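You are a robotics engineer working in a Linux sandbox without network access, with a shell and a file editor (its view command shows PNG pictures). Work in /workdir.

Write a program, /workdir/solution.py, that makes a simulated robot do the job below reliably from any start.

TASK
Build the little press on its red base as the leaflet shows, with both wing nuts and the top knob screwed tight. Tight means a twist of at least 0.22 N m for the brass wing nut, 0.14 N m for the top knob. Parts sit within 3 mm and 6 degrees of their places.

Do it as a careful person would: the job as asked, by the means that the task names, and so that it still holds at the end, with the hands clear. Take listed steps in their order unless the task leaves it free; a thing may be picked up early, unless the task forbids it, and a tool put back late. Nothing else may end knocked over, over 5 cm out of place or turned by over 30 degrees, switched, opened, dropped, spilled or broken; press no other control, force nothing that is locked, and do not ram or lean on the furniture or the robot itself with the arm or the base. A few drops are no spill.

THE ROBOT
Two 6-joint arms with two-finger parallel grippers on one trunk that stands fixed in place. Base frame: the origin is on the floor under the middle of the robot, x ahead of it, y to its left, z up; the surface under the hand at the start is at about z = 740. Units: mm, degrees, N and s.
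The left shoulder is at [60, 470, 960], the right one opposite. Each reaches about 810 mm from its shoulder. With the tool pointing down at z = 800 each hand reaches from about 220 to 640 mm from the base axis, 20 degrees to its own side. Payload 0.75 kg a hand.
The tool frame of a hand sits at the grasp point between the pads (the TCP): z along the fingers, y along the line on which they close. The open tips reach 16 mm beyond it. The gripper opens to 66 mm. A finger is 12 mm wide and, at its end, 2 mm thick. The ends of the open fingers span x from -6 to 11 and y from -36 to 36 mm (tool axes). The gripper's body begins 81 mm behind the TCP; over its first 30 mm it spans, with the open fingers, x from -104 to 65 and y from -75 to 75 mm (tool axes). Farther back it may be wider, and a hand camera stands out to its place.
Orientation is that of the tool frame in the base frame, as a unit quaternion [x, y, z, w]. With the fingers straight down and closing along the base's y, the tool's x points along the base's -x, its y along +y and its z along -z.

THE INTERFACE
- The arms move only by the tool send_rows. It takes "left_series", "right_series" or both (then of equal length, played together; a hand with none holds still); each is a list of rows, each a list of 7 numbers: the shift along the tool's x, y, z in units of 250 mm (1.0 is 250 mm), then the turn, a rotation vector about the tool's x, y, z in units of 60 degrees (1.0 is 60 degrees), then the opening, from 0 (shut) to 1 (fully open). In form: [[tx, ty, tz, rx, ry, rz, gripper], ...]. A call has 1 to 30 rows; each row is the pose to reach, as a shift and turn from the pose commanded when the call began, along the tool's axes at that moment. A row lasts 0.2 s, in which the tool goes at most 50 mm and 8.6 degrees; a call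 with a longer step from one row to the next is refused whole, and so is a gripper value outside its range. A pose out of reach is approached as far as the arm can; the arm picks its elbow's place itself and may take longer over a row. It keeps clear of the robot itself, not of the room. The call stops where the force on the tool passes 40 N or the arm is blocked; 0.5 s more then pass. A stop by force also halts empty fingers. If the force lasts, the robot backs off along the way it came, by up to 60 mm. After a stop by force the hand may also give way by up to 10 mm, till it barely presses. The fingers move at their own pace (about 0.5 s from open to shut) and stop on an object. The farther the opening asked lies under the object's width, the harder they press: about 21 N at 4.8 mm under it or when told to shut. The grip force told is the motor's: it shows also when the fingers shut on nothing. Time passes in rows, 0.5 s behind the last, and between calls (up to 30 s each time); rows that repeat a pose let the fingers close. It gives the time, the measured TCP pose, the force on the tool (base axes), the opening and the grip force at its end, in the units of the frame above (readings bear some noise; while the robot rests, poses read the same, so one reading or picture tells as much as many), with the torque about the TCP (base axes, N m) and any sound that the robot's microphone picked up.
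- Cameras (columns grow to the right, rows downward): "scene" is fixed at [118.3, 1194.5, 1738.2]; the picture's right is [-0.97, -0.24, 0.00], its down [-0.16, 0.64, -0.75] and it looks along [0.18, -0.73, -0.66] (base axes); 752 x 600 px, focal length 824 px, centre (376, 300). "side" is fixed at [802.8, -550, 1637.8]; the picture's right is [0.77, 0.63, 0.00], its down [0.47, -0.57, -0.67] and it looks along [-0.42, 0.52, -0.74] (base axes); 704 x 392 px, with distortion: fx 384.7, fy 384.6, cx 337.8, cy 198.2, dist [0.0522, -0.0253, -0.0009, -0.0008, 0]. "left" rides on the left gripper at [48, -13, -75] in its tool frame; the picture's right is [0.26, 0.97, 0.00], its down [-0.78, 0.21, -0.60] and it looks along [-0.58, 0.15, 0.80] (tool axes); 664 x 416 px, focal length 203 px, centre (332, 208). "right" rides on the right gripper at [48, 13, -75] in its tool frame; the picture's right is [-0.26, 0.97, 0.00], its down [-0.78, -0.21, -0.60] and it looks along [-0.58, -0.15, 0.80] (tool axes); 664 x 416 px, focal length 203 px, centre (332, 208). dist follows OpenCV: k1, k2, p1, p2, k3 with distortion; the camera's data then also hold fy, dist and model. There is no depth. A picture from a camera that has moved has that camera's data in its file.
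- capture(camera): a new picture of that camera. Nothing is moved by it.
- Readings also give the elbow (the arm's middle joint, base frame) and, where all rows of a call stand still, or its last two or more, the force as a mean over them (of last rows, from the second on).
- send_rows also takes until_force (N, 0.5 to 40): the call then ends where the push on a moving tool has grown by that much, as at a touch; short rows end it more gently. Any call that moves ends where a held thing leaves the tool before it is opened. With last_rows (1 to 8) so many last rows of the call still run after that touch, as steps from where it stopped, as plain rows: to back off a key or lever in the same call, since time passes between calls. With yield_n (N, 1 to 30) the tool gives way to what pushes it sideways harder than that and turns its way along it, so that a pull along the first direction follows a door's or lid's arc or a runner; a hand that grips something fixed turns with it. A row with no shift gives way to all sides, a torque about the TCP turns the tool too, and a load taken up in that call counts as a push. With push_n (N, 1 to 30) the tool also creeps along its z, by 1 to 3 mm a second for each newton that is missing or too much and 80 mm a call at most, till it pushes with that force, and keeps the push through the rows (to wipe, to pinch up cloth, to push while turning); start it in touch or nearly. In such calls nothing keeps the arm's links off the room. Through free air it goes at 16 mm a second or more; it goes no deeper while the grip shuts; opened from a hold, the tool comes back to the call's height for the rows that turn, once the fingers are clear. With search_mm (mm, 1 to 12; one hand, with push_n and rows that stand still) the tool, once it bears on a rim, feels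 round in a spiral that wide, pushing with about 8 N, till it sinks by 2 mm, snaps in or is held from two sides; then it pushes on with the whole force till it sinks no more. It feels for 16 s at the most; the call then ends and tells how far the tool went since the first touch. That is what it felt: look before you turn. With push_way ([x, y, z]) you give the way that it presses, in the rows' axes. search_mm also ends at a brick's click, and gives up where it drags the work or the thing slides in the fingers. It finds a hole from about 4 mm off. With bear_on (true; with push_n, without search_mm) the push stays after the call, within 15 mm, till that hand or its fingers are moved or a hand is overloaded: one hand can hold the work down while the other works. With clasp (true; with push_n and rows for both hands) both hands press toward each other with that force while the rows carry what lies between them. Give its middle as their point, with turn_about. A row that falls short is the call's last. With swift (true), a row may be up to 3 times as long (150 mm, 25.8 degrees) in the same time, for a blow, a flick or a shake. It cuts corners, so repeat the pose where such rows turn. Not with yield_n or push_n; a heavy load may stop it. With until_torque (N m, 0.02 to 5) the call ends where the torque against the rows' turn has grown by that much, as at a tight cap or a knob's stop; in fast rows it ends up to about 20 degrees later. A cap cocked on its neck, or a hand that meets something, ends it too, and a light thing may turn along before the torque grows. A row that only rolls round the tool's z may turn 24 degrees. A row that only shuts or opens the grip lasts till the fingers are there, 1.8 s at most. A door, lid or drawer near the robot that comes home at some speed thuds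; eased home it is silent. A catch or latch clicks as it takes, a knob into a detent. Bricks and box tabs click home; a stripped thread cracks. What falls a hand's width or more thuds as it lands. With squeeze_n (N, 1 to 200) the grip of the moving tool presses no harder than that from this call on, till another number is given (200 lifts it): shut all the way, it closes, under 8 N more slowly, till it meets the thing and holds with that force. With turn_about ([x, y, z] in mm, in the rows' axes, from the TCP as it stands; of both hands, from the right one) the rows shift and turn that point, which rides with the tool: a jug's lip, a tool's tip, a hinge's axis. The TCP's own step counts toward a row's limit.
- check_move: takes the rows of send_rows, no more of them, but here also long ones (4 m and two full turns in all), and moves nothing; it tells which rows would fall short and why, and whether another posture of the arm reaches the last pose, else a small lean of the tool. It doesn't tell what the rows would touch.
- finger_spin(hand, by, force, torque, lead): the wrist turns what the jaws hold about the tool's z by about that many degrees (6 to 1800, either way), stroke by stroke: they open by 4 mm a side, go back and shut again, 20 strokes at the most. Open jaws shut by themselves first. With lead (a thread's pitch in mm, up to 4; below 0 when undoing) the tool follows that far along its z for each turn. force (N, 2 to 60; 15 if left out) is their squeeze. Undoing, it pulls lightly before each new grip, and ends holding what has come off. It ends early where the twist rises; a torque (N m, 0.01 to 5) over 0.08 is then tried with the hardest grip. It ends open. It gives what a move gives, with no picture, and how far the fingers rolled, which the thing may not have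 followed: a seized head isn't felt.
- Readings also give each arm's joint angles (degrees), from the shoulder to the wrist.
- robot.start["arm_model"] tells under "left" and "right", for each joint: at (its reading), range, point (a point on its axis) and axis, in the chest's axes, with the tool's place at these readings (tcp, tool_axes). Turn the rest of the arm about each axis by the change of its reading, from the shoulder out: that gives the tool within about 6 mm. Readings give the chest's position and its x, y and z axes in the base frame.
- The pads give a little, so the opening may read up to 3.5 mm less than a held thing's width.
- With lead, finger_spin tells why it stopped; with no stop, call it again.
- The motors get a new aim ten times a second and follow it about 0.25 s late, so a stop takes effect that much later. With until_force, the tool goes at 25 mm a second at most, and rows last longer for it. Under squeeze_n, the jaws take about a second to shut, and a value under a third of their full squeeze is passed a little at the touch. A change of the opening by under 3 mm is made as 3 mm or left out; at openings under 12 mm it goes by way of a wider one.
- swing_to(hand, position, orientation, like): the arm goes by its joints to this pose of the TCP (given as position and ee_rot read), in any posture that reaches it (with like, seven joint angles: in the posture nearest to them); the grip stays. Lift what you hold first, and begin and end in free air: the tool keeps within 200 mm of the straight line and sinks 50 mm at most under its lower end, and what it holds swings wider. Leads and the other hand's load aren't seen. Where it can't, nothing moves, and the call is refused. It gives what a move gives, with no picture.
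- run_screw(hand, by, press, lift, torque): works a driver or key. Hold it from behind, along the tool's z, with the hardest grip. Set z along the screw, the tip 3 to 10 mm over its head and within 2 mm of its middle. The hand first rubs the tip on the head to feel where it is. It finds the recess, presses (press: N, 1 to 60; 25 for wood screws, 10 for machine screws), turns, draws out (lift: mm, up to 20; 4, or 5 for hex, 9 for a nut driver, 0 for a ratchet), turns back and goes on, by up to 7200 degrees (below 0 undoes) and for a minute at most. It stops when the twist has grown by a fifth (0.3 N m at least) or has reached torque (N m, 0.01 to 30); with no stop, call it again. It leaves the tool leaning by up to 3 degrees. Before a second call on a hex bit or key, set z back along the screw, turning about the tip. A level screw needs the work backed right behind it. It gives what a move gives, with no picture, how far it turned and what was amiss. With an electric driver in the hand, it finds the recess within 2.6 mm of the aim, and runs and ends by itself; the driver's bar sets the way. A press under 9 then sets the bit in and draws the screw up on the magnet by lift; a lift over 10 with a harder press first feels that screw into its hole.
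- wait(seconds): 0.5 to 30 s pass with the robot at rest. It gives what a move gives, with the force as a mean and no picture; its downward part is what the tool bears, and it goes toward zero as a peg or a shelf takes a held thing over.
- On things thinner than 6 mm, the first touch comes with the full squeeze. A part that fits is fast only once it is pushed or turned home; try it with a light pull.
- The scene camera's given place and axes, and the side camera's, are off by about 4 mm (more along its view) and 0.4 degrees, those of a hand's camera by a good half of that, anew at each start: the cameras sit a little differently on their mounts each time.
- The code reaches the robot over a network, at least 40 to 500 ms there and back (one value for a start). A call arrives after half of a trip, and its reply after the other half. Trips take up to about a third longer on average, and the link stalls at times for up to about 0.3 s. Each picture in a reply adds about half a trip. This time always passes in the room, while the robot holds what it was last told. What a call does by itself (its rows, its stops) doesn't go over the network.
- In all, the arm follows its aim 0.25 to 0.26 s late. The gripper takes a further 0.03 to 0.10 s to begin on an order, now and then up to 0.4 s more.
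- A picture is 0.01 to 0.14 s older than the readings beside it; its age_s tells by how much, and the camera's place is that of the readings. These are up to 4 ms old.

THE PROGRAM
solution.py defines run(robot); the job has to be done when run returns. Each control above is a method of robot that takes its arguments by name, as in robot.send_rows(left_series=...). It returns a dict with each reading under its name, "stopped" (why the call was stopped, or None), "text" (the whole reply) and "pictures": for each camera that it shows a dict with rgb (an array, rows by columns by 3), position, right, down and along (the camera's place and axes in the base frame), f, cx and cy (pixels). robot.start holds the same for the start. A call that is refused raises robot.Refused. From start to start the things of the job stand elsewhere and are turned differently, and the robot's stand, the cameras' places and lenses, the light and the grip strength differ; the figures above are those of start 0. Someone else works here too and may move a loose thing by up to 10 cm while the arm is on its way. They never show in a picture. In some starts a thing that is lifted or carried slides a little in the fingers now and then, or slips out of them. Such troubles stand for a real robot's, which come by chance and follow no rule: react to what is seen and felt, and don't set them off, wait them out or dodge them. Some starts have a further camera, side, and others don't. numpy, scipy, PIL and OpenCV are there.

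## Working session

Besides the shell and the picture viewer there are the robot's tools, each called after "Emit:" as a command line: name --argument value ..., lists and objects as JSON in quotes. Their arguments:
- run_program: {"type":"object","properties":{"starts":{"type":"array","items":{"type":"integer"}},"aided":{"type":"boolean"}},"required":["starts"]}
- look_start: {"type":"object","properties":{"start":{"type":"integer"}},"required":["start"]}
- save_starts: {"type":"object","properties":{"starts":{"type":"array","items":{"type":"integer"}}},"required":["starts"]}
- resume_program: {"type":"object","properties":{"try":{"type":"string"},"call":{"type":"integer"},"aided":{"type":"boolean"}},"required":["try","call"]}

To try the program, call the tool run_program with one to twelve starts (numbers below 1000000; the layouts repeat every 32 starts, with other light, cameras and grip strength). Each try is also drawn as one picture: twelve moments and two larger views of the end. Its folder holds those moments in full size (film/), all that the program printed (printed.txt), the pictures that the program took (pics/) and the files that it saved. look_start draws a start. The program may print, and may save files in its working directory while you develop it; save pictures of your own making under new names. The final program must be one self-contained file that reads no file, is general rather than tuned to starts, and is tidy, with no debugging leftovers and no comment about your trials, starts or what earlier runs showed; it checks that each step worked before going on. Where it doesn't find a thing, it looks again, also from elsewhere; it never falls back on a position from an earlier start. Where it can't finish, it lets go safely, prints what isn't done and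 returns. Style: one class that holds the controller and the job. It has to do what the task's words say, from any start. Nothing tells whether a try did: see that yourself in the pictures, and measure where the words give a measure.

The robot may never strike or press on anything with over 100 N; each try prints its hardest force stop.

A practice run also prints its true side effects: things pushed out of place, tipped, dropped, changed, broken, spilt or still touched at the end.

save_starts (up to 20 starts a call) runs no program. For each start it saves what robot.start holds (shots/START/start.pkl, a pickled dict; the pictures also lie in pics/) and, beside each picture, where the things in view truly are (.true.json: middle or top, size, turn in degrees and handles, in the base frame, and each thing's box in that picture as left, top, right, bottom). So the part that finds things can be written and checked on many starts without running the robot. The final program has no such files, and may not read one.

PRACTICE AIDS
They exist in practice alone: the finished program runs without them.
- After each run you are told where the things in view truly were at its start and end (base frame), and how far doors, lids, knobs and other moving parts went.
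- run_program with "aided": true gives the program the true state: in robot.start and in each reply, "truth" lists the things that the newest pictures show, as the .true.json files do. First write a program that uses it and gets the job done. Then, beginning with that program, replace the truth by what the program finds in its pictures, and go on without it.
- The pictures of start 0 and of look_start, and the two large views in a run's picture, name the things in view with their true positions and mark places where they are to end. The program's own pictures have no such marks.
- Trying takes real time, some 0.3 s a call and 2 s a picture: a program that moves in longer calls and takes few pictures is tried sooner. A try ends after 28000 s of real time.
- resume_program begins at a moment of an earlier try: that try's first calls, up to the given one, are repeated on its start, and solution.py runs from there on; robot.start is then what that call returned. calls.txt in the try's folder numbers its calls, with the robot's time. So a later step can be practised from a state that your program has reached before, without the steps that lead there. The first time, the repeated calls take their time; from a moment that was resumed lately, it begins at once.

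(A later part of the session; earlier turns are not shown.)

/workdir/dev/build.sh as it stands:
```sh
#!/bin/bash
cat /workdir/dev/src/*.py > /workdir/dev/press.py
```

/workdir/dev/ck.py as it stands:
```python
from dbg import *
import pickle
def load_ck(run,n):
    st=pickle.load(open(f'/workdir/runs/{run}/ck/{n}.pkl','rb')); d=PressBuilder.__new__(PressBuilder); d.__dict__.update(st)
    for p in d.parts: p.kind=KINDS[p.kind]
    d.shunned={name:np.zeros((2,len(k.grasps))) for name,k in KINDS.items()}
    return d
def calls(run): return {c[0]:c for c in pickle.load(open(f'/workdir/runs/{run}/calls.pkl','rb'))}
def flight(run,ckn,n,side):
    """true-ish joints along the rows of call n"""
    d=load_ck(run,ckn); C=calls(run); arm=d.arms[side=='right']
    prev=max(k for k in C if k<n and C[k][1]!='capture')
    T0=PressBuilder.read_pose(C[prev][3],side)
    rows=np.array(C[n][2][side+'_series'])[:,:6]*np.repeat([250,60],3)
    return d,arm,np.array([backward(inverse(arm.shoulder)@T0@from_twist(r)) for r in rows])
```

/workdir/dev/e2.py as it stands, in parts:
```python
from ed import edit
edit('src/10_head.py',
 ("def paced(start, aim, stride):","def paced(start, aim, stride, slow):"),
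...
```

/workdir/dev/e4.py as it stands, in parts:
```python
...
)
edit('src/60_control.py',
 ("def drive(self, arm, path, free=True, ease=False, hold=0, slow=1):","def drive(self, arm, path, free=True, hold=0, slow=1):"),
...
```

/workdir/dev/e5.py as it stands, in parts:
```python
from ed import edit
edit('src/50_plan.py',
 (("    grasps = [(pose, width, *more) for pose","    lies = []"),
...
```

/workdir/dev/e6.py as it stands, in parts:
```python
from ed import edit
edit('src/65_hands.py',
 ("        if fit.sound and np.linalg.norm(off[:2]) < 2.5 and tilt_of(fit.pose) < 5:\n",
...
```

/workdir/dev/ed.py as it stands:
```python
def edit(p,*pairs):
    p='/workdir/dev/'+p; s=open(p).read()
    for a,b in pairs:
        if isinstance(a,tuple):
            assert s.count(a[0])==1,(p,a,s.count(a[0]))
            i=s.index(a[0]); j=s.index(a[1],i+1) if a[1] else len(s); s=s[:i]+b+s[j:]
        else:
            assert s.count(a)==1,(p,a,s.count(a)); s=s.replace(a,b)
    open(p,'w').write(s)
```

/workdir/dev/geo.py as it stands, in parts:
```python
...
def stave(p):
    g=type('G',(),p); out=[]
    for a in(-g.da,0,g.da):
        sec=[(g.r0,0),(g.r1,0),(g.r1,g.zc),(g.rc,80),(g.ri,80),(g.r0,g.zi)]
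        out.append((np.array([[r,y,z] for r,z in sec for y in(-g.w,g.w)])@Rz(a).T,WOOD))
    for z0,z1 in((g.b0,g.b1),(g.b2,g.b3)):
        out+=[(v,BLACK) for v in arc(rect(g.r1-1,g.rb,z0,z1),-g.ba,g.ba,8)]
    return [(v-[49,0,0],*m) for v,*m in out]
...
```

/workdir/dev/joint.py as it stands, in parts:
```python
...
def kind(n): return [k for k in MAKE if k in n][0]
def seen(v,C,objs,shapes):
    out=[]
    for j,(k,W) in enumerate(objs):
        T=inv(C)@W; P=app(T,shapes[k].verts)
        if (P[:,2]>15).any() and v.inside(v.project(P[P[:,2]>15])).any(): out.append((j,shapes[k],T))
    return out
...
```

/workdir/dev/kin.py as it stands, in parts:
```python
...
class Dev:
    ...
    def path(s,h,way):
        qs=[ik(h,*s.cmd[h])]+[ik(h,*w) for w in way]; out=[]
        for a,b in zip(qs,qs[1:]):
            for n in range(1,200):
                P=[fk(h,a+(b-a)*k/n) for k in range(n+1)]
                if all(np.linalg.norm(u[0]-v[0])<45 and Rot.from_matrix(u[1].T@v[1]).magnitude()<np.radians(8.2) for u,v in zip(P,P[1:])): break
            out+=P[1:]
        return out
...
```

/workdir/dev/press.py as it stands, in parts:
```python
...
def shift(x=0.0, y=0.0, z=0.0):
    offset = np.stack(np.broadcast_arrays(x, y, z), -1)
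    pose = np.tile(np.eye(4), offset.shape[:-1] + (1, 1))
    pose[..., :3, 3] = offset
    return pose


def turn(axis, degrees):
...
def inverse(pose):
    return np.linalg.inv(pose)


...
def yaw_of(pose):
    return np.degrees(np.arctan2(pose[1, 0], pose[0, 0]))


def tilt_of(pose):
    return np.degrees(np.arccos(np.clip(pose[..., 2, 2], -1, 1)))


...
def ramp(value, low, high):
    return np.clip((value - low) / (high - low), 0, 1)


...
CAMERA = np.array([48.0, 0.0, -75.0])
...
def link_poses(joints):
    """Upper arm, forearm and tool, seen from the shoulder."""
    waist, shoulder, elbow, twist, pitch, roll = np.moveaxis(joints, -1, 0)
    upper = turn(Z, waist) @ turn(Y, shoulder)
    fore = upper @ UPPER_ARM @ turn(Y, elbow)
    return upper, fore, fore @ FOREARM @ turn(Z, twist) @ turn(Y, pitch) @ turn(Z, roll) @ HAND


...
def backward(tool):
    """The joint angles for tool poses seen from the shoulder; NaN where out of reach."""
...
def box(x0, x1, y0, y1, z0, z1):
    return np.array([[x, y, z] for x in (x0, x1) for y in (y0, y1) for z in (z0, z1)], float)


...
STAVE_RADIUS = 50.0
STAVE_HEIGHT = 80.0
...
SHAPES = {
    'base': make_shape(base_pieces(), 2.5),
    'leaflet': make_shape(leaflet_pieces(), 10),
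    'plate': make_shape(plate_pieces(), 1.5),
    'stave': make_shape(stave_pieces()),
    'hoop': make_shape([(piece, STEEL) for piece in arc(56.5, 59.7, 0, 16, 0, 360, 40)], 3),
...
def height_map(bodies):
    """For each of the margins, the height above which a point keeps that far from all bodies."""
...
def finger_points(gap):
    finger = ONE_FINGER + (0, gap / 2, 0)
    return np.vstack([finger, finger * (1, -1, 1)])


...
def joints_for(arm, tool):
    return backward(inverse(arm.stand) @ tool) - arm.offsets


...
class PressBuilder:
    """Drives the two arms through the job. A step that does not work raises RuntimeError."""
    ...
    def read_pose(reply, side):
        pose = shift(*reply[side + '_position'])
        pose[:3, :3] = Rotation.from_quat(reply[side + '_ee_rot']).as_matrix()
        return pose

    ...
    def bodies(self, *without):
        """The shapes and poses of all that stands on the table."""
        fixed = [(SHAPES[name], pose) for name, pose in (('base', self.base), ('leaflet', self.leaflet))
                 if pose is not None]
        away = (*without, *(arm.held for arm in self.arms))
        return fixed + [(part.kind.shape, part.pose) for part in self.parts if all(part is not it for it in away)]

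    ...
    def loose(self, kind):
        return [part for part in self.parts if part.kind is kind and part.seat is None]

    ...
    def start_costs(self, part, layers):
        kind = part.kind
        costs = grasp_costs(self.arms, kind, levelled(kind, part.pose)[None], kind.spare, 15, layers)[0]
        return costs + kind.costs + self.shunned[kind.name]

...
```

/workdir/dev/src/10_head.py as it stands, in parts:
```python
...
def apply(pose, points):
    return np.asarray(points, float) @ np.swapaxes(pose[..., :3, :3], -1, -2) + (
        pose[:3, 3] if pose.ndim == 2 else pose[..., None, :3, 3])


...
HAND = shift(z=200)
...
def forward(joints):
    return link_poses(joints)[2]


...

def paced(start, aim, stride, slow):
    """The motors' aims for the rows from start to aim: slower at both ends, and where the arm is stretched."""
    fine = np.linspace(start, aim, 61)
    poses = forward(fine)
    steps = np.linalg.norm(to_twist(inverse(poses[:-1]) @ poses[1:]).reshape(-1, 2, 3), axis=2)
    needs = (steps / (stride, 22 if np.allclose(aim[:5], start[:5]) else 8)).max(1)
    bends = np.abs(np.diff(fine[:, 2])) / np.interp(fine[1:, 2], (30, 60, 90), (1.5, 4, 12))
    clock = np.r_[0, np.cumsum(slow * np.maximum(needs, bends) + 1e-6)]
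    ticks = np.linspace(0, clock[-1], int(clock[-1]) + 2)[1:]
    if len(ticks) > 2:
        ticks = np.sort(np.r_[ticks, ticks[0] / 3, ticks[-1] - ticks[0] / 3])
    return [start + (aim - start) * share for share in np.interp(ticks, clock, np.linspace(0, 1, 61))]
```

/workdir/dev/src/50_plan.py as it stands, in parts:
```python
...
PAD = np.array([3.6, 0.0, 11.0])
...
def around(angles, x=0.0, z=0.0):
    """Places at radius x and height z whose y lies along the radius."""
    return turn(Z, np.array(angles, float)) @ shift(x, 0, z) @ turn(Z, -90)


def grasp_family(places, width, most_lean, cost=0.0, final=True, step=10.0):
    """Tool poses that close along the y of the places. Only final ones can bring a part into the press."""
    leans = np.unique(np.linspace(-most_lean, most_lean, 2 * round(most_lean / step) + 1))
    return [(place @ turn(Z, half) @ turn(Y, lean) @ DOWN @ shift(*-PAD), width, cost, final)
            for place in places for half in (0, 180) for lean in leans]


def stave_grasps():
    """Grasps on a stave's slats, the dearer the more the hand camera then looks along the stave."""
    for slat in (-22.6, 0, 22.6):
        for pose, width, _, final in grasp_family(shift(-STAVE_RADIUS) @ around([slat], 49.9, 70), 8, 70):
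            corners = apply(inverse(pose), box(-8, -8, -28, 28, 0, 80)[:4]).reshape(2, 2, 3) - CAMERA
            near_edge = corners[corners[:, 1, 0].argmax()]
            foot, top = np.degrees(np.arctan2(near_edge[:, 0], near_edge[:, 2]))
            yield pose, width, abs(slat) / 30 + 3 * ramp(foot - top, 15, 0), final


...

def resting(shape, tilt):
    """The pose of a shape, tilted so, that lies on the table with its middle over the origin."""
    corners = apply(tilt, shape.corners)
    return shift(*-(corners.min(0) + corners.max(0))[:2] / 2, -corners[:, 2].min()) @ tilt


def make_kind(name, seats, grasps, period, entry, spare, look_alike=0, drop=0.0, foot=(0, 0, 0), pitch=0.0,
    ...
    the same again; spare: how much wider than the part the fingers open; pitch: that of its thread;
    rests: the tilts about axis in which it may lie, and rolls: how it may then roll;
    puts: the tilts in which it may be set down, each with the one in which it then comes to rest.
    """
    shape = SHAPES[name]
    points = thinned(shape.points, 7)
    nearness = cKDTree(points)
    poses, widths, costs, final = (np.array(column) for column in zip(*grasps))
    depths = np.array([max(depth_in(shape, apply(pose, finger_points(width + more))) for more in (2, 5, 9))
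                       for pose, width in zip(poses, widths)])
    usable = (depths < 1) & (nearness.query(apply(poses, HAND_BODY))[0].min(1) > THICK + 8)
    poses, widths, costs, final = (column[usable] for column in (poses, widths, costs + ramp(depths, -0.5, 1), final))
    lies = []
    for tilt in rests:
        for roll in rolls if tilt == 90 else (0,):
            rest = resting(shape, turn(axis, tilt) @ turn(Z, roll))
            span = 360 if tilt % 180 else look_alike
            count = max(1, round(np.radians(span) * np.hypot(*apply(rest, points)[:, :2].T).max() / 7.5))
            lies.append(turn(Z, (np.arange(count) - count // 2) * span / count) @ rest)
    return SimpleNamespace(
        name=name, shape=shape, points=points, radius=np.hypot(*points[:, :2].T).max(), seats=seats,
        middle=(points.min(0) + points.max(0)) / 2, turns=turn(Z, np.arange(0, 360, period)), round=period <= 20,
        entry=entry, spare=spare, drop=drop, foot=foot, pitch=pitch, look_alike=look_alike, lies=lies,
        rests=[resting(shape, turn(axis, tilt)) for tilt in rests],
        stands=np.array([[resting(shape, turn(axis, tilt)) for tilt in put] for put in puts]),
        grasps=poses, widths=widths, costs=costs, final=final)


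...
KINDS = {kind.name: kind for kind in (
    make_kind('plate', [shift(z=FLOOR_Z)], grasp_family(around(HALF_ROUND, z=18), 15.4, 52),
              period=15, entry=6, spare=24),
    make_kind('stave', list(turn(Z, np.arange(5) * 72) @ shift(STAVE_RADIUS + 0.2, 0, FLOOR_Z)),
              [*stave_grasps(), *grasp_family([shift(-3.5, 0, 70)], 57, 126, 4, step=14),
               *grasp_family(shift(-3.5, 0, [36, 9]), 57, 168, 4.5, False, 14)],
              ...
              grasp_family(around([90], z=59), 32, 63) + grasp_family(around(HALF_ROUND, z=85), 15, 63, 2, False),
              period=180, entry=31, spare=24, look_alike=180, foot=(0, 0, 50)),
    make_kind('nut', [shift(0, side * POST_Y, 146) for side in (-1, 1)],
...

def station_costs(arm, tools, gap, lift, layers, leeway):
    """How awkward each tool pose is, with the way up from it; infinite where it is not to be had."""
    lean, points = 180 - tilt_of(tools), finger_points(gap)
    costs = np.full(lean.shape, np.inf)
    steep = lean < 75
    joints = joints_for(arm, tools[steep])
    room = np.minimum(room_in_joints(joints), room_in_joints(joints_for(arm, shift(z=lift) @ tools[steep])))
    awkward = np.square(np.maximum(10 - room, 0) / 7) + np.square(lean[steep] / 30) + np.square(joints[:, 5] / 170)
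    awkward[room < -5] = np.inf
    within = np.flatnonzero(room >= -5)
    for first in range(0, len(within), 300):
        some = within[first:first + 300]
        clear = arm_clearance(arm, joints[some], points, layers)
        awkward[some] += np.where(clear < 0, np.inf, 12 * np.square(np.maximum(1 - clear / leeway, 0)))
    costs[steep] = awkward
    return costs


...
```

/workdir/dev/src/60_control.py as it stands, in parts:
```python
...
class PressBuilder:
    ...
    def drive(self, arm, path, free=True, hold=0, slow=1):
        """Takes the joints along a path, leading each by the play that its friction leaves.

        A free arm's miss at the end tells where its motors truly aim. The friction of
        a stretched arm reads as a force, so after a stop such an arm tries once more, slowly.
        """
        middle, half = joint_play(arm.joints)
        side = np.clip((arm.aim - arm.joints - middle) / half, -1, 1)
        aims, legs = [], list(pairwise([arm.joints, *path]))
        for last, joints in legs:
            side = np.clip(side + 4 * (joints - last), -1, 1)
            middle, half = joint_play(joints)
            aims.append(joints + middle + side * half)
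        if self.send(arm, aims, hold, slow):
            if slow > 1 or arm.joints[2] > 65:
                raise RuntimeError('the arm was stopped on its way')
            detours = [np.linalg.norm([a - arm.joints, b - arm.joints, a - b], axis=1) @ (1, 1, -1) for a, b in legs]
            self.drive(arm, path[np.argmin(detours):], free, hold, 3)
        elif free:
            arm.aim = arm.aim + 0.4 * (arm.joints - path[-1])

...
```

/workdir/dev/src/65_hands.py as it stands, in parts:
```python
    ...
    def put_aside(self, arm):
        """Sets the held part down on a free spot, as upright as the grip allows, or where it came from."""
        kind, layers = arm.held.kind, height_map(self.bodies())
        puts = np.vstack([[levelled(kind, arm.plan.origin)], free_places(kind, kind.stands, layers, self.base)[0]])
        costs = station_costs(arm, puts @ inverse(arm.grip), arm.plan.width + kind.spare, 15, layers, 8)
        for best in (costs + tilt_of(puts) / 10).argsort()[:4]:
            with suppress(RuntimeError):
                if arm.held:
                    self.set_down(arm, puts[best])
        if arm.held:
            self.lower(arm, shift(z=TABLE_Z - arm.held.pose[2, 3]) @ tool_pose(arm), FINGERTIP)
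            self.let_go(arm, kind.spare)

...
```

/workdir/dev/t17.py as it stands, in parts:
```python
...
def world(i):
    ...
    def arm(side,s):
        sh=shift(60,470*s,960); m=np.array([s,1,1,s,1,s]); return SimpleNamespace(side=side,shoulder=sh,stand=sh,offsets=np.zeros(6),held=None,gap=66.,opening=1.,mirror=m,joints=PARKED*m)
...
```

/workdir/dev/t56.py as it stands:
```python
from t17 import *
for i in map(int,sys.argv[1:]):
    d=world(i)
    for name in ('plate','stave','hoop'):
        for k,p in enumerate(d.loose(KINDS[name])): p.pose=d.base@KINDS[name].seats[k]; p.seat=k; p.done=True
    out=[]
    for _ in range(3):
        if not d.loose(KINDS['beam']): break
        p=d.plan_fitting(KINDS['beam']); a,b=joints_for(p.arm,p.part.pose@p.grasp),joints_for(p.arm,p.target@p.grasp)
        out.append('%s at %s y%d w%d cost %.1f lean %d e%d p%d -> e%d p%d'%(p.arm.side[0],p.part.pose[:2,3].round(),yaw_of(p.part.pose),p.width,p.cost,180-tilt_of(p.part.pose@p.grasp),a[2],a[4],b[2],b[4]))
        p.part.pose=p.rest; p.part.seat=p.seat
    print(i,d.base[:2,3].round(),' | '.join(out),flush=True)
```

```bash
cd /workdir/dev; cat > t61.py <<'E'
from ck import *
import sys
run=sys.argv[1]; C=calls(run); side=sys.argv[4]
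sh=shift(60,470*(1 if side=='left' else -1),960)
for n in range(int(sys.argv[2]),int(sys.argv[3])):
    _,name,kw,r=C[n]
    if name=='capture' or side+'_series' not in kw: continue
    T=PressBuilder.read_pose(r,side); q=backward(inverse(sh)@T); F=np.array(r[side+'_contact_force']); M=np.array(r[side+'_ft_torque'])
    up,fo,to=sh@np.array(link_poses(q)); wr=(fo@FOREARM)[:3,3]; pa=(fo@turn(Z,q[3]))[:3,Y]
    tau=[(M+np.cross((T[:3,3]-p)/1000,F))@a for p,a in ((sh[:3,3],np.array([0,0,1])),(sh[:3,3],up[:3,Y]),(fo[:3,3],up[:3,Y]),(wr,fo[:3,Z]),(wr,pa))]
    print(n,len(kw[side+'_series']),q.round(1),'F',F.round(),'|%d|'%np.linalg.norm(F),'tau',np.round(tau,1),(r['stopped'] or '')[:18], T[:3,3].round())
print(C[321][3]['stopped'])
E
python t61.py 024_start16 310 350 right
```

```text
311 17 [ 11.9  38.7  78.9  40.5  11.9 -43.3] F [-8. -1.  4.] |9| tau [ 0.8 -2.1  0.4 -0.1  0.7]  [ 700. -308.  899.]
313 5 [ 13.1  54.1  58.5  27.1  16.4 -29.7] F [-18.  -3.   5.] |18| tau [ 1.2 -1.6  1.9  0.1  1.3]  [ 749. -284.  852.]
315 6 [ 13.3  60.1  48.1  21.7  20.2 -23.7] F [-16.  -2.   4.] |16| tau [ 1.3 -0.8  1.7 -0.   1.4]  [ 768. -276.  844.]
316 1 [ 13.4  60.5  48.1  21.9  19.9 -23.7] F [-17.  -2.   4.] |17| tau [ 1.9 -0.8  2.  -0.   1.8]  [ 767. -276.  840.]
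317 1 [ 13.4  60.7  48.1  21.9  19.2 -23.7] F [-13.  -1.   4.] |13| tau [ 1.8 -1.4  1.   0.   1.3]  [ 768. -275.  840.]
318 1 [ 13.4  60.7  48.1  23.   19.  -24.9] F [-5. -2.  4.] |6| tau [ 0.  -2.4 -0.7 -0.1  0.2]  [ 769. -275.  840.]
319 1 [ 13.5  60.8  48.5  22.6  18.4 -24.9] F [ 5. -0.  4.] |5| tau [-1.  -3.  -2.4 -0.1 -0.9]  [ 768. -276.  838.]
320 3 [ 13.4  60.8  48.4  22.4  18.5 -24.8] F [-6. -0.  4.] |7| tau [ 1.1 -2.3 -0.6  0.   0. ]  [ 769. -276.  838.]
321 2 [ 13.4  60.2  48.8  21.7  19.4 -24.4] F [2. 1. 0.] |1| tau [ 0.2 -0.1 -0.2 -0.1  0. ] stopped in row 2 ( [ 766. -276.  839.]
322 9 [ 13.3  60.2  47.8  21.4  20.8 -23.6] F [ 22.   5. -20.] |30| tau [-1.1 11.8  3.8 -0.3 -0.2]  [ 767. -276.  844.]
324 30 [ 13.4  60.1  48.2  21.4  20.7 -23.9] F [-3. -1. -2.] |3| tau [-0.   1.5  1.2  0.   0.4] stopped in row 2 ( [ 766. -276.  842.]
325 30 [ 13.4  58.9  49.8  20.2  22.  -22.7] F [-3.  0.  1.] |3| tau [ 0.7  0.   0.6 -0.1  0.6] stopped in row 6 ( [ 759. -277.  841.]
326 6 [ 13.3  59.   48.5  18.   24.8 -20.2] F [6. 0. 0.] |6| tau [-1.  -0.7 -1.2 -0.2 -0.6] stopped in row 6 ( [ 758. -278.  842.]
327 14 [ 13.4  58.7  49.3  18.4  24.  -20.4] F [-4.  0. -1.] |3| tau [0.7 0.5 0.6 0.2 0.1] stopped in row 7 ( [ 757. -277.  841.]
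328 20 [ 13.3  58.6  46.   15.4  31.3 -17.1] F [3. 1. 1.] |3| tau [ 0.2 -1.2 -1.1 -0.1 -0.4] stopped in row 6 ( [ 752. -278.  849.]
329 30 [ 13.3  58.6  45.1  14.4  33.7 -15.7] F [ 9.  2. -1.] |9| tau [-0.5  0.2 -1.2 -0.1 -0.9] stopped in row 10  [ 750. -278.  851.]
330 30 [ 13.3  58.2  34.3  11.4  47.  -11.9] F [ 6.  2. -1.] |5| tau [-0.   0.6 -0.3 -0.1 -0.6] stopped in row 9 ( [ 750. -277.  905.]
331 30 [ 13.4  58.1  31.9  10.8  49.9 -10.9] F [9. 2. 0.] |9| tau [-0.7 -0.5 -1.4  0.1 -1.3] stopped in row 10  [ 749. -277.  918.]
332 19 [14.5 58.3 38.4  2.7 49.1  0.7] F [-17.  -4.  -5.] |18| tau [ 0.1  5.4  5.8 -0.1  3.5] stopped in row 6 ( [ 733. -289.  867.]
333 30 [ 21.1  41.6  74.1 -57.9  43.2  87. ] F [20.  8. -9.] |23| tau [ 2.5  4.2 -2.   0.1 -3.1]  [ 675. -358.  885.]
334 11 [ 22.1  41.6  79.3 -69.2  41.8 102.6] F [-4. -2.  1.] |3| tau [-0.6 -0.2  0.8  0.3  0.6]  [ 667. -358.  873.]
336 2 [ 22.1  44.3  79.3 -70.5  41.5 104.2] F [-8. -2.  2.] |8| tau [-0.9 -0.2  1.8  0.6  1.4]  [ 665. -359.  847.]
337 1 [ 22.2  44.7  79.1 -69.9  42.  103.8] F [-14.  -7.   1.] |15| tau [-2.3  1.   4.1  0.8  2.1]  [ 664. -359.  843.]
338 1 [ 22.2  44.8  79.1 -70.2  41.7 104. ] F [-5. -2.  2.] |5| tau [-0.7 -0.7  0.8  0.3  0.9]  [ 664. -358.  843.]
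339 1 [ 22.2  44.8  79.1 -69.9  41.4 103.5] F [ 0.  0. -0.] |0| tau [-0.1  0.2  0.1 -0.1  0.2]  [ 664. -357.  842.]
340 1 [ 22.2  44.9  79.2 -69.9  41.4 103.7] F [-1. -0.  2.] |2| tau [-0.1 -1.3 -0.6 -0.1  0.2]  [ 664. -358.  840.]
341 1 [ 22.2  45.2  79.2 -69.4  41.4 103.1] F [-7. -3.  1.] |7| tau [-0.7  0.2  1.7  0.3  0.8]  [ 662. -358.  836.]
342 1 [ 22.2  45.5  79.2 -69.6  41.7 103.8] F [-13.  -5.   3.] |13| tau [-1.7 -0.   3.   0.8  1.8]  [ 662. -359.  834.]
343 1 [ 22.3  45.7  79.1 -70.3  41.8 104.4] F [-13.  -4.   6.] |14| tau [-1.3 -1.7  2.1  0.7  1.8]  [ 663. -359.  833.]
344 1 [ 22.2  45.9  78.8 -70.4  41.7 104.3] F [-14.  -6.   7.] |16| tau [-1.7 -1.9  2.4  0.7  2.1]  [ 664. -358.  833.]
345 1 [ 22.3  45.9  78.3 -70.2  41.8 104.2] F [-3. -1. -6.] |7| tau [-0.2  4.1  3.   0.8 -0. ]  [ 666. -357.  836.]
346 2 [ 22.2  45.9  78.2 -70.1  41.9 104.2] F [-1.  1. -6.] |6| tau [ 0.6  3.9  2.3  0.8 -0.3]  [ 666. -358.  836.]
347 4 [ 29.   34.2  89.2 -68.3  47.3 106.7] F [ 14.   8. -10.] |18| tau [ 2.5  4.5 -1.1 -0.1 -3.1]  [ 609. -322.  890.]
348 2 [ 32.6  29.2  92.5 -66.4  50.7 106.6] F [ 13.   8. -10.] |18| tau [ 2.1  4.5 -1.  -0.1 -3. ]  [ 582. -304.  916.]
349 16 [-29.1 -28.3 113.6   0.7  94.2  -1.1] F [ 8. -3.  1.] |8| tau [ 0.1  0.4 -2.1  0.  -2. ]  [ 246. -571. 1077.]
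stopped in row 2 (right hand): the force on the tool passed its limit at 40 N (the readings are from after the stop); the commanded pose is now the measured one
```

```bash
cd /workdir; for r in runs/024_*; do echo $(basename $r) $(grep "STOPPED" $r/log.txt | grep "40 N" | cut -d' ' -f1 | tr '\n' ' '); done; cat > dev/t62.py <<'E'
from ck import *
rows=[]
for d in sorted(glob.glob('/workdir/runs/02[34]_*')):
    run=os.path.basename(d) if False else d.split('/')[-1]; C=calls(run); last={}
    for n in sorted(C):
        _,name,kw,r=C[n]
        if name=='capture': continue
        for side in('left','right'):
            q=backward(inverse(shift(60,470*(1 if side=='left' else -1),960))@PressBuilder.read_pose(r,side))
            if side+'_series' in kw and side in last and r['stopped'] and '40 N' in r['stopped']: print(run[2:3],run[9:],n,'gap %d'%r[side+'_finger_gap'],r['stopped'][11:17],len(kw[side+'_series']),last[side][1:3].round(),q[1:3].round(),end=' | ')
            last[side]=q
E
cd dev; python t62.py
```

```text
024_start0
024_start12
024_start14
024_start15 346
024_start16 321 324 325 326 327 328 329 330 331 332
024_start17 893 894 895
024_start18
024_start2
024_start3
024_start7
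3 0 255 gap 42 row 2  16 [57. 29.] [57. 30.] | 3 12 321 gap 31 row 2  2 [61. 23.] [60. 29.] | 3 12 322 gap 31 row 3  30 [60. 29.] [58. 33.] | 3 12 323 gap 31 row 4  30 [58. 33.] [58. 30.] | 3 12 324 gap 31 row 3  21 [58. 30.] [57. 34.] | 3 12 325 gap 31 row 5  30 [57. 34.] [57. 30.] | 3 18 286 gap 58 row 2  19 [50. 42.] [49. 43.] | 3 19 269 gap 31 row 2  10 [58. 48.] [57. 49.] | 3 19 270 gap 31 row 3  3 [57. 49.] [57. 48.] | 3 19 271 gap 31 row 3  17 [57. 48.] [56. 50.] | 4 15 346 gap 31 row 3  3 [28. 80.] [27. 81.] | 4 16 321 gap 16 row 2  2 [61. 48.] [60. 49.] | 4 16 324 gap 16 row 2  30 [60. 48.] [60. 48.] | 4 16 325 gap 16 row 6  30 [60. 48.] [59. 50.] | 4 16 326 gap 16 row 6  6 [59. 50.] [59. 48.] | 4 16 327 gap 16 row 7  14 [59. 48.] [59. 49.] | 4 16 328 gap 16 row 6  20 [59. 49.] [59. 46.] | 4 16 329 gap 16 row 10 30 [59. 46.] [59. 45.] | 4 16 330 gap 16 row 9  30 [59. 45.] [58. 34.] | 4 16 331 gap 16 row 10 30 [58. 34.] [58. 32.] | 4 16 332 gap 16 row 6  19 [58. 32.] [58. 38.] | 4 17 893 gap 31 row 21 21 [48. 42.] [60. 22.] | 4 17 894 gap 32 row 18 22 [60. 22.] [58. 23.] | 4 17 895 gap 31 row 5  30 [58. 23.] [59. 21.] | 
```

```bash
cd /workdir/dev; cat > e7.py <<'E'
from ed import edit
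edit('src/10_head.py',
 ("def paced(start, aim, stride, slow):",'''def in_turns(path):
    """The postures after the first of a path on which shoulder and elbow take turns to draw a stretched arm in.

    Together their friction would read as a force at the tool, and stop it.
    """
    for start, end in pairwise(path):
        for low, high in pairwise(np.linspace(start, end, int(abs(end[2] - start[2]) / 6) + 2)):
            if high[1] < low[1] and low[2] - 1 < high[2] and low[2] < 56:
                for shoulder, elbow, like in ((low[1], low[2] - .6, low), (high[1] - .5, low[2] - 1, high),
                                              (high[1], low[2] - 1, high)):
                    wrist = forward(np.r_[like[0], shoulder, elbow, like[3:]]) @ inverse(HAND)
                    wrist[:3, :3] = forward(like)[:3, :3]
                    yield backward(wrist @ HAND)
            yield high


def paced(start, aim, stride, slow):'''))
edit('src/60_control.py',
 ('''        A free arm's miss at the end tells where its motors truly aim. The friction of
        a stretched arm reads as a force, so after a stop such an arm tries once more, slowly.
''','''        A free arm's miss at the end tells where its motors truly aim. The friction of
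        a stretched arm reads as a force, so after a stop such an arm tries again, more slowly.
'''),
 ('''        aims, legs = [], list(pairwise([arm.joints, *path]))
        for last, joints in legs:
''','''        aims, legs, postures = [], list(pairwise([arm.joints, *path])), [arm.joints, *path]
        if (slow > 1 or arm.held and arm.held.kind.heavy) and np.array(postures)[:, 2].min() < 56:
            postures[1:] = in_turns(postures)
        for last, joints in pairwise(postures):
'''),
 ("if slow > 1 or arm.joints[2] > 65:","if slow > 2 or arm.joints[2] > 65:"),
 ("free, hold, 3)","free, hold, slow + 1)"))
edit('src/50_plan.py',
 ("def station_costs(arm, tools, gap, lift, layers, leeway):","def station_costs(arm, tools, gap, lift, layers, leeway, heavy=False):"),
 ("    awkward[room < -5] = np.inf\n","    awkward += heavy * np.square(np.maximum(56 - joints[:, 2], 0) / 8)\n    awkward[room < -5] = np.inf\n"),
 ("station_costs(arm, tools, gap, lift, layers, leeway)\n    return costs","station_costs(arm, tools, gap, lift, layers, leeway, kind.heavy)\n    return costs"),
 ("        grasps=poses, widths","        heavy=name == 'beam', grasps=poses, widths"),
 ("look_alike=180, foot=(0, 0, 50)),","look_alike=180, foot=(0, 0, 50), rests=(0, 112)),"))
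edit('src/65_hands.py',
 ("arm.plan.width + kind.spare, 15, layers, 8)\n","arm.plan.width + kind.spare, 15, layers, 8, kind.heavy)\n"))
E
python e7.py; ./build.sh; python t56.py $(seq 0 19) | cut -c1-200; python - <<'E'
import sys; sys.path.insert(0,'/workdir/dev')
from dbg import *
sh=SHAPES['beam']; h=ConvexHull(sh.corners)
for com in (35,45,55):
    out=set()
    for a in np.arange(60,181,1.):
        z=lambda a:(apply(turn(X,a),[0,0,com])[2]-apply(turn(X,a),sh.corners)[:,2].min())
        if z(a)<z(a-1) and z(a)<z(a+1): out.add((a,round(z(a),1)))
    print(com,out)
q=np.array([13.4,60.8,48.4,22.4,18.5,-24.8]); T=forward(q)
for p in in_turns([q,backward(shift(z=18)@T),backward(shift(-80,0,60)@T)]): print(p.round(1),(forward(p)[:3,3]-T[:3,3]).round(1))
E
```

```text
0 [403.  59.] r at [ 602. -274.] y-86 w32 cost 2.6 lean 31 e57 p69 -> e60 p52
1 [406. -46.] r at [ 614. -388.] y-91 w32 cost 0.3 lean 0 e54 p73 -> e54 p81
2 [457.  -4.] r at [ 706. -339.] y37 w32 cost 2.5 lean 31 e53 p44 -> e63 p54
3 [454. -52.] r at [ 619. -276.] y-92 w32 cost 1.8 lean 21 e50 p69 -> e66 p60
4 [457.  47.] r at [ 663. -313.] y-111 w32 cost 4.0 lean 31 e53 p59 -> e49 p59
5 [457. -49.] r at [ 602. -120.] y62 w32 cost 2.4 lean 31 e58 p44 -> e74 p52
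6 [445.  44.] r at [ 548. -264.] y-83 w32 cost 2.9 lean 31 e76 p62 -> e52 p57
7 [457.  -1.] r at [ 599. -331.] y14 w32 cost 1.7 lean 21 e84 p36 -> e49 p67
8 [397. -43.] r at [ 582. -408.] y53 w32 cost 0.1 lean 0 e69 p66 -> e55 p80
9 [406. -46.] r at [ 540. -205.] y-167 w32 cost 0.1 lean 0 e59 p71 -> e54 p81
10 [409. -67.] r at [ 505. -506.] y-118 w32 cost 0.2 lean 0 e95 p53 -> e60 p77
11 [ 403. -145.] r at [ 530. -434.] y59 w32 cost 0.2 lean 0 e87 p57 -> e83 p68
12 [448. 104.] r at [ 646. -242.] y-144 w32 cost 9.1 lean 41 e83 p17 -> e42 p52
13 [400.  -1.] r at [ 513. -361.] y-138 w32 cost 0.4 lean 10 e98 p43 -> e53 p72
14 [514.   2.] r at [628. -57.] y-158 w15 cost 28.4 lean 42 e50 p34 -> e87 p28 | r at [ 654. -498.] y119 w32 cost 4.6 lean 41 e68 p55 -> e54 p55
15 [ 415. -151.] r at [ 628. -517.] y85 w32 cost 1.0 lean 0 e49 p75 -> e81 p68
16 [502.  50.] r at [ 774. -270.] y-7 w15 cost 24.0 lean 52 e48 p19 -> e83 p82 | r at [ 462. -260.] y90 w32 cost 8.3 lean 41 e67 p91 -> e42 p57
17 [406.  62.] r at [ 677. -305.] y-172 w32 cost 2.3 lean 31 e68 p32 -> e58 p53
18 [451.  -1.] r at [ 538. -517.] y-10 w32 cost 1.3 lean 21 e106 p26 -> e52 p66
19 [412.  47.] l at [567.  73.] y99 w32 cost 3.1 lean 31 e50 p54 -> e85 p46
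35 {(np.float64(180.0), np.float64(80.0)), (np.float64(112.0), np.float64(32.0))}
45 {(np.float64(112.0), np.float64(28.3)), (np.float64(180.0), np.float64(70.0))}
55 {(np.float64(112.0), np.float64(24.5)), (np.float64(180.0), np.float64(60.0))}
[ 13.4  60.8  47.8  21.7  19.1 -24.1] [1.  0.2 3. ]
[ 13.4  58.5  47.4  19.2  21.5 -21.4] [ 1.2  0.3 27.6]
[ 13.4  59.   47.4  19.7  21.1 -21.9] [ 1.4  0.3 22.6]
[ 13.4  59.   48.3  20.5  20.2 -22.8] [-0.  0. 18.]
[ 13.4  59.   47.7  19.9  20.8 -22.2] [ 0.9  0.2 21. ]
[ 13.8  55.1  47.3  16.9  24.8 -18.7] [-2.1  4.4 63. ]
[ 13.8  55.6  47.3  17.2  24.3 -19. ] [-1.7  4.5 58. ]
[ 13.8  55.6  53.6  22.7  18.4 -24.9] [-10.5   2.3  26.3]
[ 13.8  55.6  53.   22.   19.  -24.2] [-9.5  2.6 29.3]
[ 14.1  51.6  52.6  18.   22.9 -19.7] [-12.9   6.1  70.5]
[ 14.1  52.1  52.6  18.4  22.5 -20.1] [-12.4   6.2  65.6]
[ 14.1  52.1  58.9  24.9  16.6 -27.1] [-22.2   3.8  34.2]
[ 14.5  48.7  64.2  27.2  14.8 -29.2] [-35.    4.2  41.6]
[ 14.8  45.2  69.5  29.4  13.  -31.4] [-48.9   3.8  48.4]
[ 15.2  41.8  74.8  31.6  11.2 -33.5] [-63.9   2.4  54.6]
[ 15.5  38.3  80.1  33.8   9.4 -35.7] [-80.   0.  60.]
```

```bash
cd /workdir/dev
(timeout 500 python mock.py 14 > m14.txt 2>&1 &) ; timeout 500 python mock.py 3 > m3.txt 2>&1; sleep 20; tail -5 m14.txt m3.txt | cut -c1-200; grep -hE "!!|tell_ends|END" ../runs/mock_start{3,14}/log.txt | cut -c1-150 | head -20
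```

```text
326 509s  END undone ['stave', 'hoop', 'beam', 'nut', 'wheel', 'knob']
tail: option used in invalid context -- 5
```

```bash
cd /workdir/dev; tail -n 12 m3.txt | cut -c1-200; tail -n 12 m14.txt | cut -c1-200; tail -n 8 ../runs/mock_start3/log.txt | cut -c1-200;  tail -n 3 ../runs/mock_start14/log.txt | cut -c1-200
```

```text
stave: no grasp can be found for it
stave: no grasp can be found for it
stave: no grasp can be found for it
Not done: stave, hoop, beam, nut, wheel, knob
knob: the grip missed
knob: the grip missed
knob: the grip missed
Not done: knob
306 472s  ADVANCE stave
306 472s  > withdraw 
306 472s  > take_stock 
326 509s   SURVEY 0 [308, 310, 312, 314, 317, 319, 321, 323, 325, 326]
326 509s  stock cpu 8 12 parts; leaflet [724.6 -155.3 740.9 y8 t1]
326 509s  > withdraw 
326 509s  END undone ['stave', 'hoop', 'beam', 'nut', 'wheel', 'knob']
326 509s  cpu 133 s, 302 MB
730 1054s  > withdraw 
730 1054s  END undone ['knob']
730 1054s  cpu 178 s, 299 MB
```

```bash
cd /workdir/dev; grep -E "pick_up (plate|stave|nut)|new stave" ../runs/mock_start3/log.txt | cut -c1-170 | head -14; (timeout 580 python t17.py 0 1 3 4 5 6 8 > a.txt &) ; timeout 580 python t17.py 9 10 11 13 15 17 19 > b.txt; sleep 5; cat a.txt b.txt | sed 's/; hoop.*\(FAIL\)/ ... \1/; s/; hoop.*//' | cut -c1-330
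```

```text
51 127s     new stave [313.1 292.2 739.8 y167 t0] true [314 292 780] y167 t0 z[740 820]
51 127s     new stave [550.2 170.1 740.0 y46 t0] true [549 169 780] y46 t0 z[740 820]
51 127s     new stave [531.2 69.0 740.0 y-46 t0] true [530  70 780] y-46 t0 z[740 820]
51 127s     new stave [605.8 -13.0 740.1 y-174 t0] true [607 -13 780] y-174 t0 z[740 820]
51 127s     new stave [430.2 310.1 740.0 y-67 t0] true [429 311 780] y-67 t0 z[740 820]
51 127s  > pick_up nut right cost 21.5 seat None lean 24 25 w34 [560.4 -22.3 748.8 y-97 t90] -> [464.0 -230.8 748.8 y0 t90] cpu 1
77 158s  > pick_up plate left cost 5.0 seat 0 lean 31 31 w15 [686.2 212.1 740.0 y0 t0] -> [454.0 -52.0 754.0 y15 t0] cpu 0
106 200s  > pick_up stave left cost 7.1 seat None lean 9 10 w8 [550.2 170.1 740.0 y46 t0] -> [374.7 56.8 740.0 y-60 t0] cpu 1
128 228s  > pick_up stave right cost 1.1 seat 0 lean 20 19 w8 [374.7 56.8 740.1 y-60 t0] -> [504.2 -52.0 754.0 y0 t0] cpu 0
157 263s  > pick_up stave left cost 3.6 seat 1 lean 30 30 w8 [430.2 310.1 740.0 y-67 t0] -> [469.5 -4.2 754.0 y72 t0] cpu 0
186 301s  > pick_up stave left cost 2.2 seat 3 lean 19 19 w8 [313.1 292.2 739.8 y167 t0] -> [413.4 -81.5 754.0 y-144 t0] cpu 0
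213 331s  > pick_up stave left cost 13.9 seat None lean 30 30 w8 [531.2 69.0 740.0 y-46 t0] -> [373.3 59.3 740.0 y120 t0] cpu 1
235 360s  > pick_up stave right cost 0.9 seat 2 lean 20 19 w8 [373.3 59.3 740.0 y120 t0] -> [413.4 -22.5 754.0 y144 t0] cpu 0
0 [403.  59.] 9s plate l 0.0(0,0); stave l 3.0(10,10); stave l 1.1(10,10); stave r 1.2(20,20); stave l 1.6(10,10); stave l 0.8(10,10)
1 [406. -46.] 6s plate r 3.4(31,31); stave r 3.2(30,30); stave l 2.6(30,30); stave l 1.1(20,20); stave r 5.4(30,30); stave l 1.8(0,0)
3 [454. -52.] 6s nut~ r 21.5(25,25); plate l 5.3(42,42); stave~ l 7.1(10,10); stave r 1.1(20,20); stave l 3.6(30,30); stave l 2.2(20,20); stave~ l 13.5(30,30); stave r 0.9(20,20); stave FAIL [array([606., -13.])]
4 [457.  47.] 5s plate l 2.0(10,10); stave l 1.1(20,20); stave l 3.1(30,30); stave l 3.5(30,30); stave l 1.6(10,10); stave l 0.7(10,10)
5 [457. -49.] 5s plate l 3.7(31,31); stave r 1.0(20,20); stave l 3.0(30,30); stave r 3.0(30,30); stave l 1.7(20,20); stave l 7.5(10,10)
6 [445.  44.] 4s plate l 0.2(10,10); stave l 1.2(20,20); stave l 3.2(30,30); stave r 0.9(20,20); stave l 1.8(10,10); stave l 1.5(10,10)
8 [397. -43.] 5s plate l 0.8(10,10); stave l 3.3(30,30); stave r 1.6(20,20); stave l 1.2(10,10); stave~ l 7.7(10,10); stave r 1.5(10,10); stave~ r 9.2(30,30); stave r 0.8(10,10)
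9 [406. -46.] 6s plate l 1.5(21,21); stave l 3.6(30,30); stave l 4.4(30,30); stave l 0.9(20,20); stave~ l 7.5(10,10); stave r 1.5(10,10); stave~ l 10.8(40,40); stave r 0.7(10,10)
10 [409. -67.] 5s plate l 5.5(31,31); stave r 2.2(10,10); stave r 1.9(0,0); stave l 1.5(20,20); stave~ l 8.4(10,10); stave r 1.7(10,10); stave r 5.3(30,30)
11 [ 403. -145.] 7s plate r 0.3(10,10); stave r 1.3(10,10); stave~ l 7.1(10,10); stave r 1.2(10,10); stave l 4.8(40,40); stave~ l 6.5(10,10); stave r 0.7(10,10); stave~* l 12.5(28,28); stave r 1.8(10,10)
13 [400.  -1.] 6s plate l 0.2(10,10); stave l 1.1(20,20); stave l 1.1(10,10); stave l 0.7(10,10); stave l 2.5(10,10); stave l 5.3(30,30)
15 [ 415. -151.] 10s plate r 0.0(0,0); stave r 0.8(10,10); stave r 1.2(10,10); stave r 3.7(30,30); stave~ l 6.9(10,10); stave r 0.7(10,10); stave~ l 14.3(40,40); stave r 1.9(10,10)
17 [406.  62.] 7s plate l 2.6(21,21); stave l 2.6(10,10); stave l 1.0(10,10); stave l 1.4(10,10); stave l 1.6(10,10); stave l 1.4(10,10)
19 [412.  47.] 5s plate l 0.0(0,0); stave l 3.3(30,30); stave l 1.0(10,10); stave l 1.5(10,10); stave l 1.5(10,10); stave l 0.8(10,10)
```

```bash
cd /workdir/dev; cat > e8.py <<'E'
from ed import edit
edit('src/50_plan.py',
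 (("def stave_grasps():","def resting("),
'''def finger_depth(shape, grasp, width):
    """How deep the closing fingers would cut into a shape in a grasp."""
    points = apply(grasp, np.vstack([finger_points(width + more) for more in (2, 5, 9)]))
    return -np.maximum.reduceat(points @ shape.planes[:, :3].T + shape.planes[:, 3], shape.first, -1).min()


def stave_grasps():
    """Grasps on a stave's slats, shallower where the next slat is in the way.

    They are the dearer the more the hand camera then looks along the stave.
    """
    for slat in (-22.6, 0, 22.6):
        for deep, width, _, final in grasp_family(shift(-STAVE_RADIUS) @ around([slat], 49.9, 70), 8, 70):
            for step in (0, 2, 4, 6):
                pose = shift(*step * deep[:2, Z], 0.7 * step) @ deep
                if finger_depth(SHAPES['stave'], pose, width) < -0.3:
                    break
            corners = apply(inverse(pose), box(-8, -8, -28, 28, 0, STAVE_HEIGHT)[:4]).reshape(2, 2, 3) - CAMERA
            near_edge = corners[corners[:, 1, 0].argmax()]
            foot, top = np.degrees(np.arctan2(near_edge[:, 0], near_edge[:, 2]))
            yield pose, width, abs(slat) / 30 + step / 4 + 3 * ramp(foot - top, 15, 0), final


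'''),
 (("    depths = np.array([max(","    usable ="),"    depths = np.array([finger_depth(shape, pose, width) for pose, width in zip(poses, widths)])\n"))
E
python e8.py; ./build.sh; python - <<'E'
import sys; sys.path.insert(0,'/workdir/dev')
from dbg import *
k=KINDS['stave']; seen={}
for g,w,c in zip(k.grasps,k.widths,k.costs):
    if w==8:
        p=apply(g,PAD); seen.setdefault((round(np.degrees(np.arctan2(p[1],p[0]+50))/22.6),round(np.sign(g[1,2])*(180-tilt_of(g)))),[]).append('z%.1f d%.1f c%.1f'%(p[2],finger_depth(k.shape,g,w),c))
for key in sorted(seen):
    if key[0]>=0: print(key,seen[key])
E
(timeout 580 python t17.py 3 2 > a.txt &) ; timeout 580 python t17.py 14 15 > b.txt; sleep 5; cat a.txt b.txt | sed 's/; hoop.*\(FAIL\)/ ... \1/; s/; hoop.*//' | cut -c1-330
```

```text
(0, -50) ['z74.2 d0.1 c1.9']
(0, -40) ['z72.8 d-0.7 c1.0', 'z74.2 d-0.2 c4.7']
(0, -30) ['z70.0 d-0.4 c0.1', 'z74.2 d-0.6 c4.5']
(0, -20) ['z70.0 d-0.9 c0.0', 'z70.0 d-0.3 c3.1']
(0, -10) ['z70.0 d-0.9 c0.4', 'z70.0 d-0.9 c2.9']
(0, 0) ['z70.0 d-0.9 c1.8', 'z70.0 d-0.9 c1.8']
(0, 10) ['z70.0 d-0.9 c2.9', 'z70.0 d-0.9 c0.4']
(0, 20) ['z70.0 d-0.3 c3.1', 'z70.0 d-0.9 c0.0']
(0, 30) ['z74.2 d-0.6 c4.5', 'z70.0 d-0.4 c0.1']
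(0, 40) ['z74.2 d-0.2 c4.7', 'z72.8 d-0.7 c1.0']
(0, 50) ['z74.2 d0.1 c1.9']
(1, -70) ['z70.0 d-0.9 c0.8', 'z70.0 d-0.9 c3.8']
(1, -60) ['z70.0 d-0.9 c0.8', 'z70.0 d-0.9 c3.8']
(1, -50) ['z70.0 d-0.9 c0.8', 'z70.0 d-0.9 c3.8']
(1, -40) ['z70.0 d-0.9 c0.8', 'z70.0 d-0.9 c3.8']
(1, -30) ['z70.0 d-0.9 c0.8', 'z70.0 d-0.9 c3.8']
(1, -20) ['z70.0 d-0.9 c0.8', 'z70.0 d-0.9 c3.8']
(1, -10) ['z70.0 d-0.9 c0.8', 'z70.0 d-0.9 c3.8']
(1, 0) ['z70.0 d-0.9 c1.4', 'z70.0 d-0.9 c3.6']
(1, 10) ['z70.0 d-0.9 c2.5', 'z70.0 d-0.9 c2.3']
(1, 20) ['z70.0 d-0.3 c3.7', 'z70.0 d-0.9 c0.8']
(1, 30) ['z74.2 d-0.9 c5.3', 'z70.0 d-0.4 c0.8']
(1, 40) ['z74.2 d-0.3 c5.4', 'z72.8 d-0.7 c1.8']
(1, 50) ['z74.2 d-0.9 c2.3']
3 [454. -52.] 5s nut~ r 21.5(25,25); plate l 5.3(42,42); stave~ l 7.1(10,10); stave r 1.1(20,20); stave l 3.6(30,30); stave l 2.2(20,20); stave~ l 13.5(30,30); stave r 0.9(20,20); stave FAIL [array([606., -13.])]
2 [457.  -4.] 6s plate l 1.3(10,10); stave l 2.9(30,30); stave l 5.2(40,40); stave l 6.6(20,20); stave~ l 9.1(30,30); stave r 1.1(10,10); stave~* r 12.3(28,28); stave r 1.2(10,10)
14 [514.   2.] 5s plate l 4.1(31,31); stave* l 10.0(42,42); stave l 3.4(30,30); stave l 8.6(50,50); stave l 1.1(20,20); stave~* l 15.1(28,28); stave l 4.1(30,30)
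15 [ 415. -151.] 7s plate r 0.0(0,0); stave r 0.8(10,10); stave r 1.2(10,10); stave r 3.7(30,30); stave~ l 6.9(10,10); stave r 0.7(10,10); stave~ l 14.9(40,40); stave r 1.9(10,10)
```

```bash
cd /workdir/dev; cat > t63.py <<'E'
from t17 import *
d=world(3); k=KINDS['stave']; part=min(d.loose(k),key=lambda p:np.linalg.norm(p.pose[:2,3]-(606,-13)))
for label,B in (('none',[]),('base',d.bodies()[:1]),('base+leaflet',d.bodies()[:2]),('all',d.bodies(part))):
    c=d.start_costs(part,height_map(B)); out=[]
    for i in np.argsort(c.ravel())[:5]:
        a,g=np.unravel_index(i,c.shape)
        if np.isfinite(c[a,g]):
            T=part.pose@k.grasps[g]; q=joints_for(d.arms[a],T); out.append('%s w%d c%.1f lean %d dir %s q%s'%('lr'[a],k.widths[g],c[a,g],180-tilt_of(T),T[:2,2].round(2),q.round()))
    print(label,*out,sep='\n   ')
print(d.leaflet[:3,3],yaw_of(d.leaflet)); print([(p.kind.name,p.pose[:2,3].round()) for p in d.parts if np.linalg.norm(p.pose[:2,3]-(606,-13))<200])
E
python t63.py
```

```text
none
   r w57 c9.9 lean 56 dir [0.82 0.09] q[ 49.  65.  45. -61.  41.  81.]
   r w57 c9.9 lean 55 dir [0.82 0.09] q[ 50.  65.  47. -62.  40. -97.]
   r w57 c12.5 lean 70 dir [0.93 0.1 ] q[ 51.  66.  53. -91.  42. 111.]
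   r w57 c12.6 lean 56 dir [0.82 0.09] q[ 49.  69.  43. -63.  40.  84.]
   r w57 c15.6 lean 55 dir [0.82 0.09] q[ 50.  69.  45. -65.  39. -93.]
base
   r w57 c9.9 lean 56 dir [0.82 0.09] q[ 49.  65.  45. -61.  41.  81.]
   r w57 c9.9 lean 55 dir [0.82 0.09] q[ 50.  65.  47. -62.  40. -97.]
   r w57 c12.5 lean 70 dir [0.93 0.1 ] q[ 51.  66.  53. -91.  42. 111.]
   r w57 c24.6 lean 56 dir [0.82 0.09] q[ 49.  69.  43. -63.  40.  84.]
base+leaflet
   r w57 c9.9 lean 56 dir [0.82 0.09] q[ 49.  65.  45. -61.  41.  81.]
   r w57 c9.9 lean 55 dir [0.82 0.09] q[ 50.  65.  47. -62.  40. -97.]
   r w57 c12.5 lean 70 dir [0.93 0.1 ] q[ 51.  66.  53. -91.  42. 111.]
   r w57 c24.6 lean 56 dir [0.82 0.09] q[ 49.  69.  43. -63.  40.  84.]
all
   r w57 c9.9 lean 56 dir [0.82 0.09] q[ 49.  65.  45. -61.  41.  81.]
   r w57 c19.2 lean 70 dir [0.93 0.1 ] q[ 51.  66.  53. -91.  42. 111.]
[ 724.32 -152.97  743.66] 7.776176455677846
[('nut', array([560., -22.])), ('stave', array([531.,  69.])), ('stave', array([550., 170.])), ('stave', array([606., -13.]))]
```

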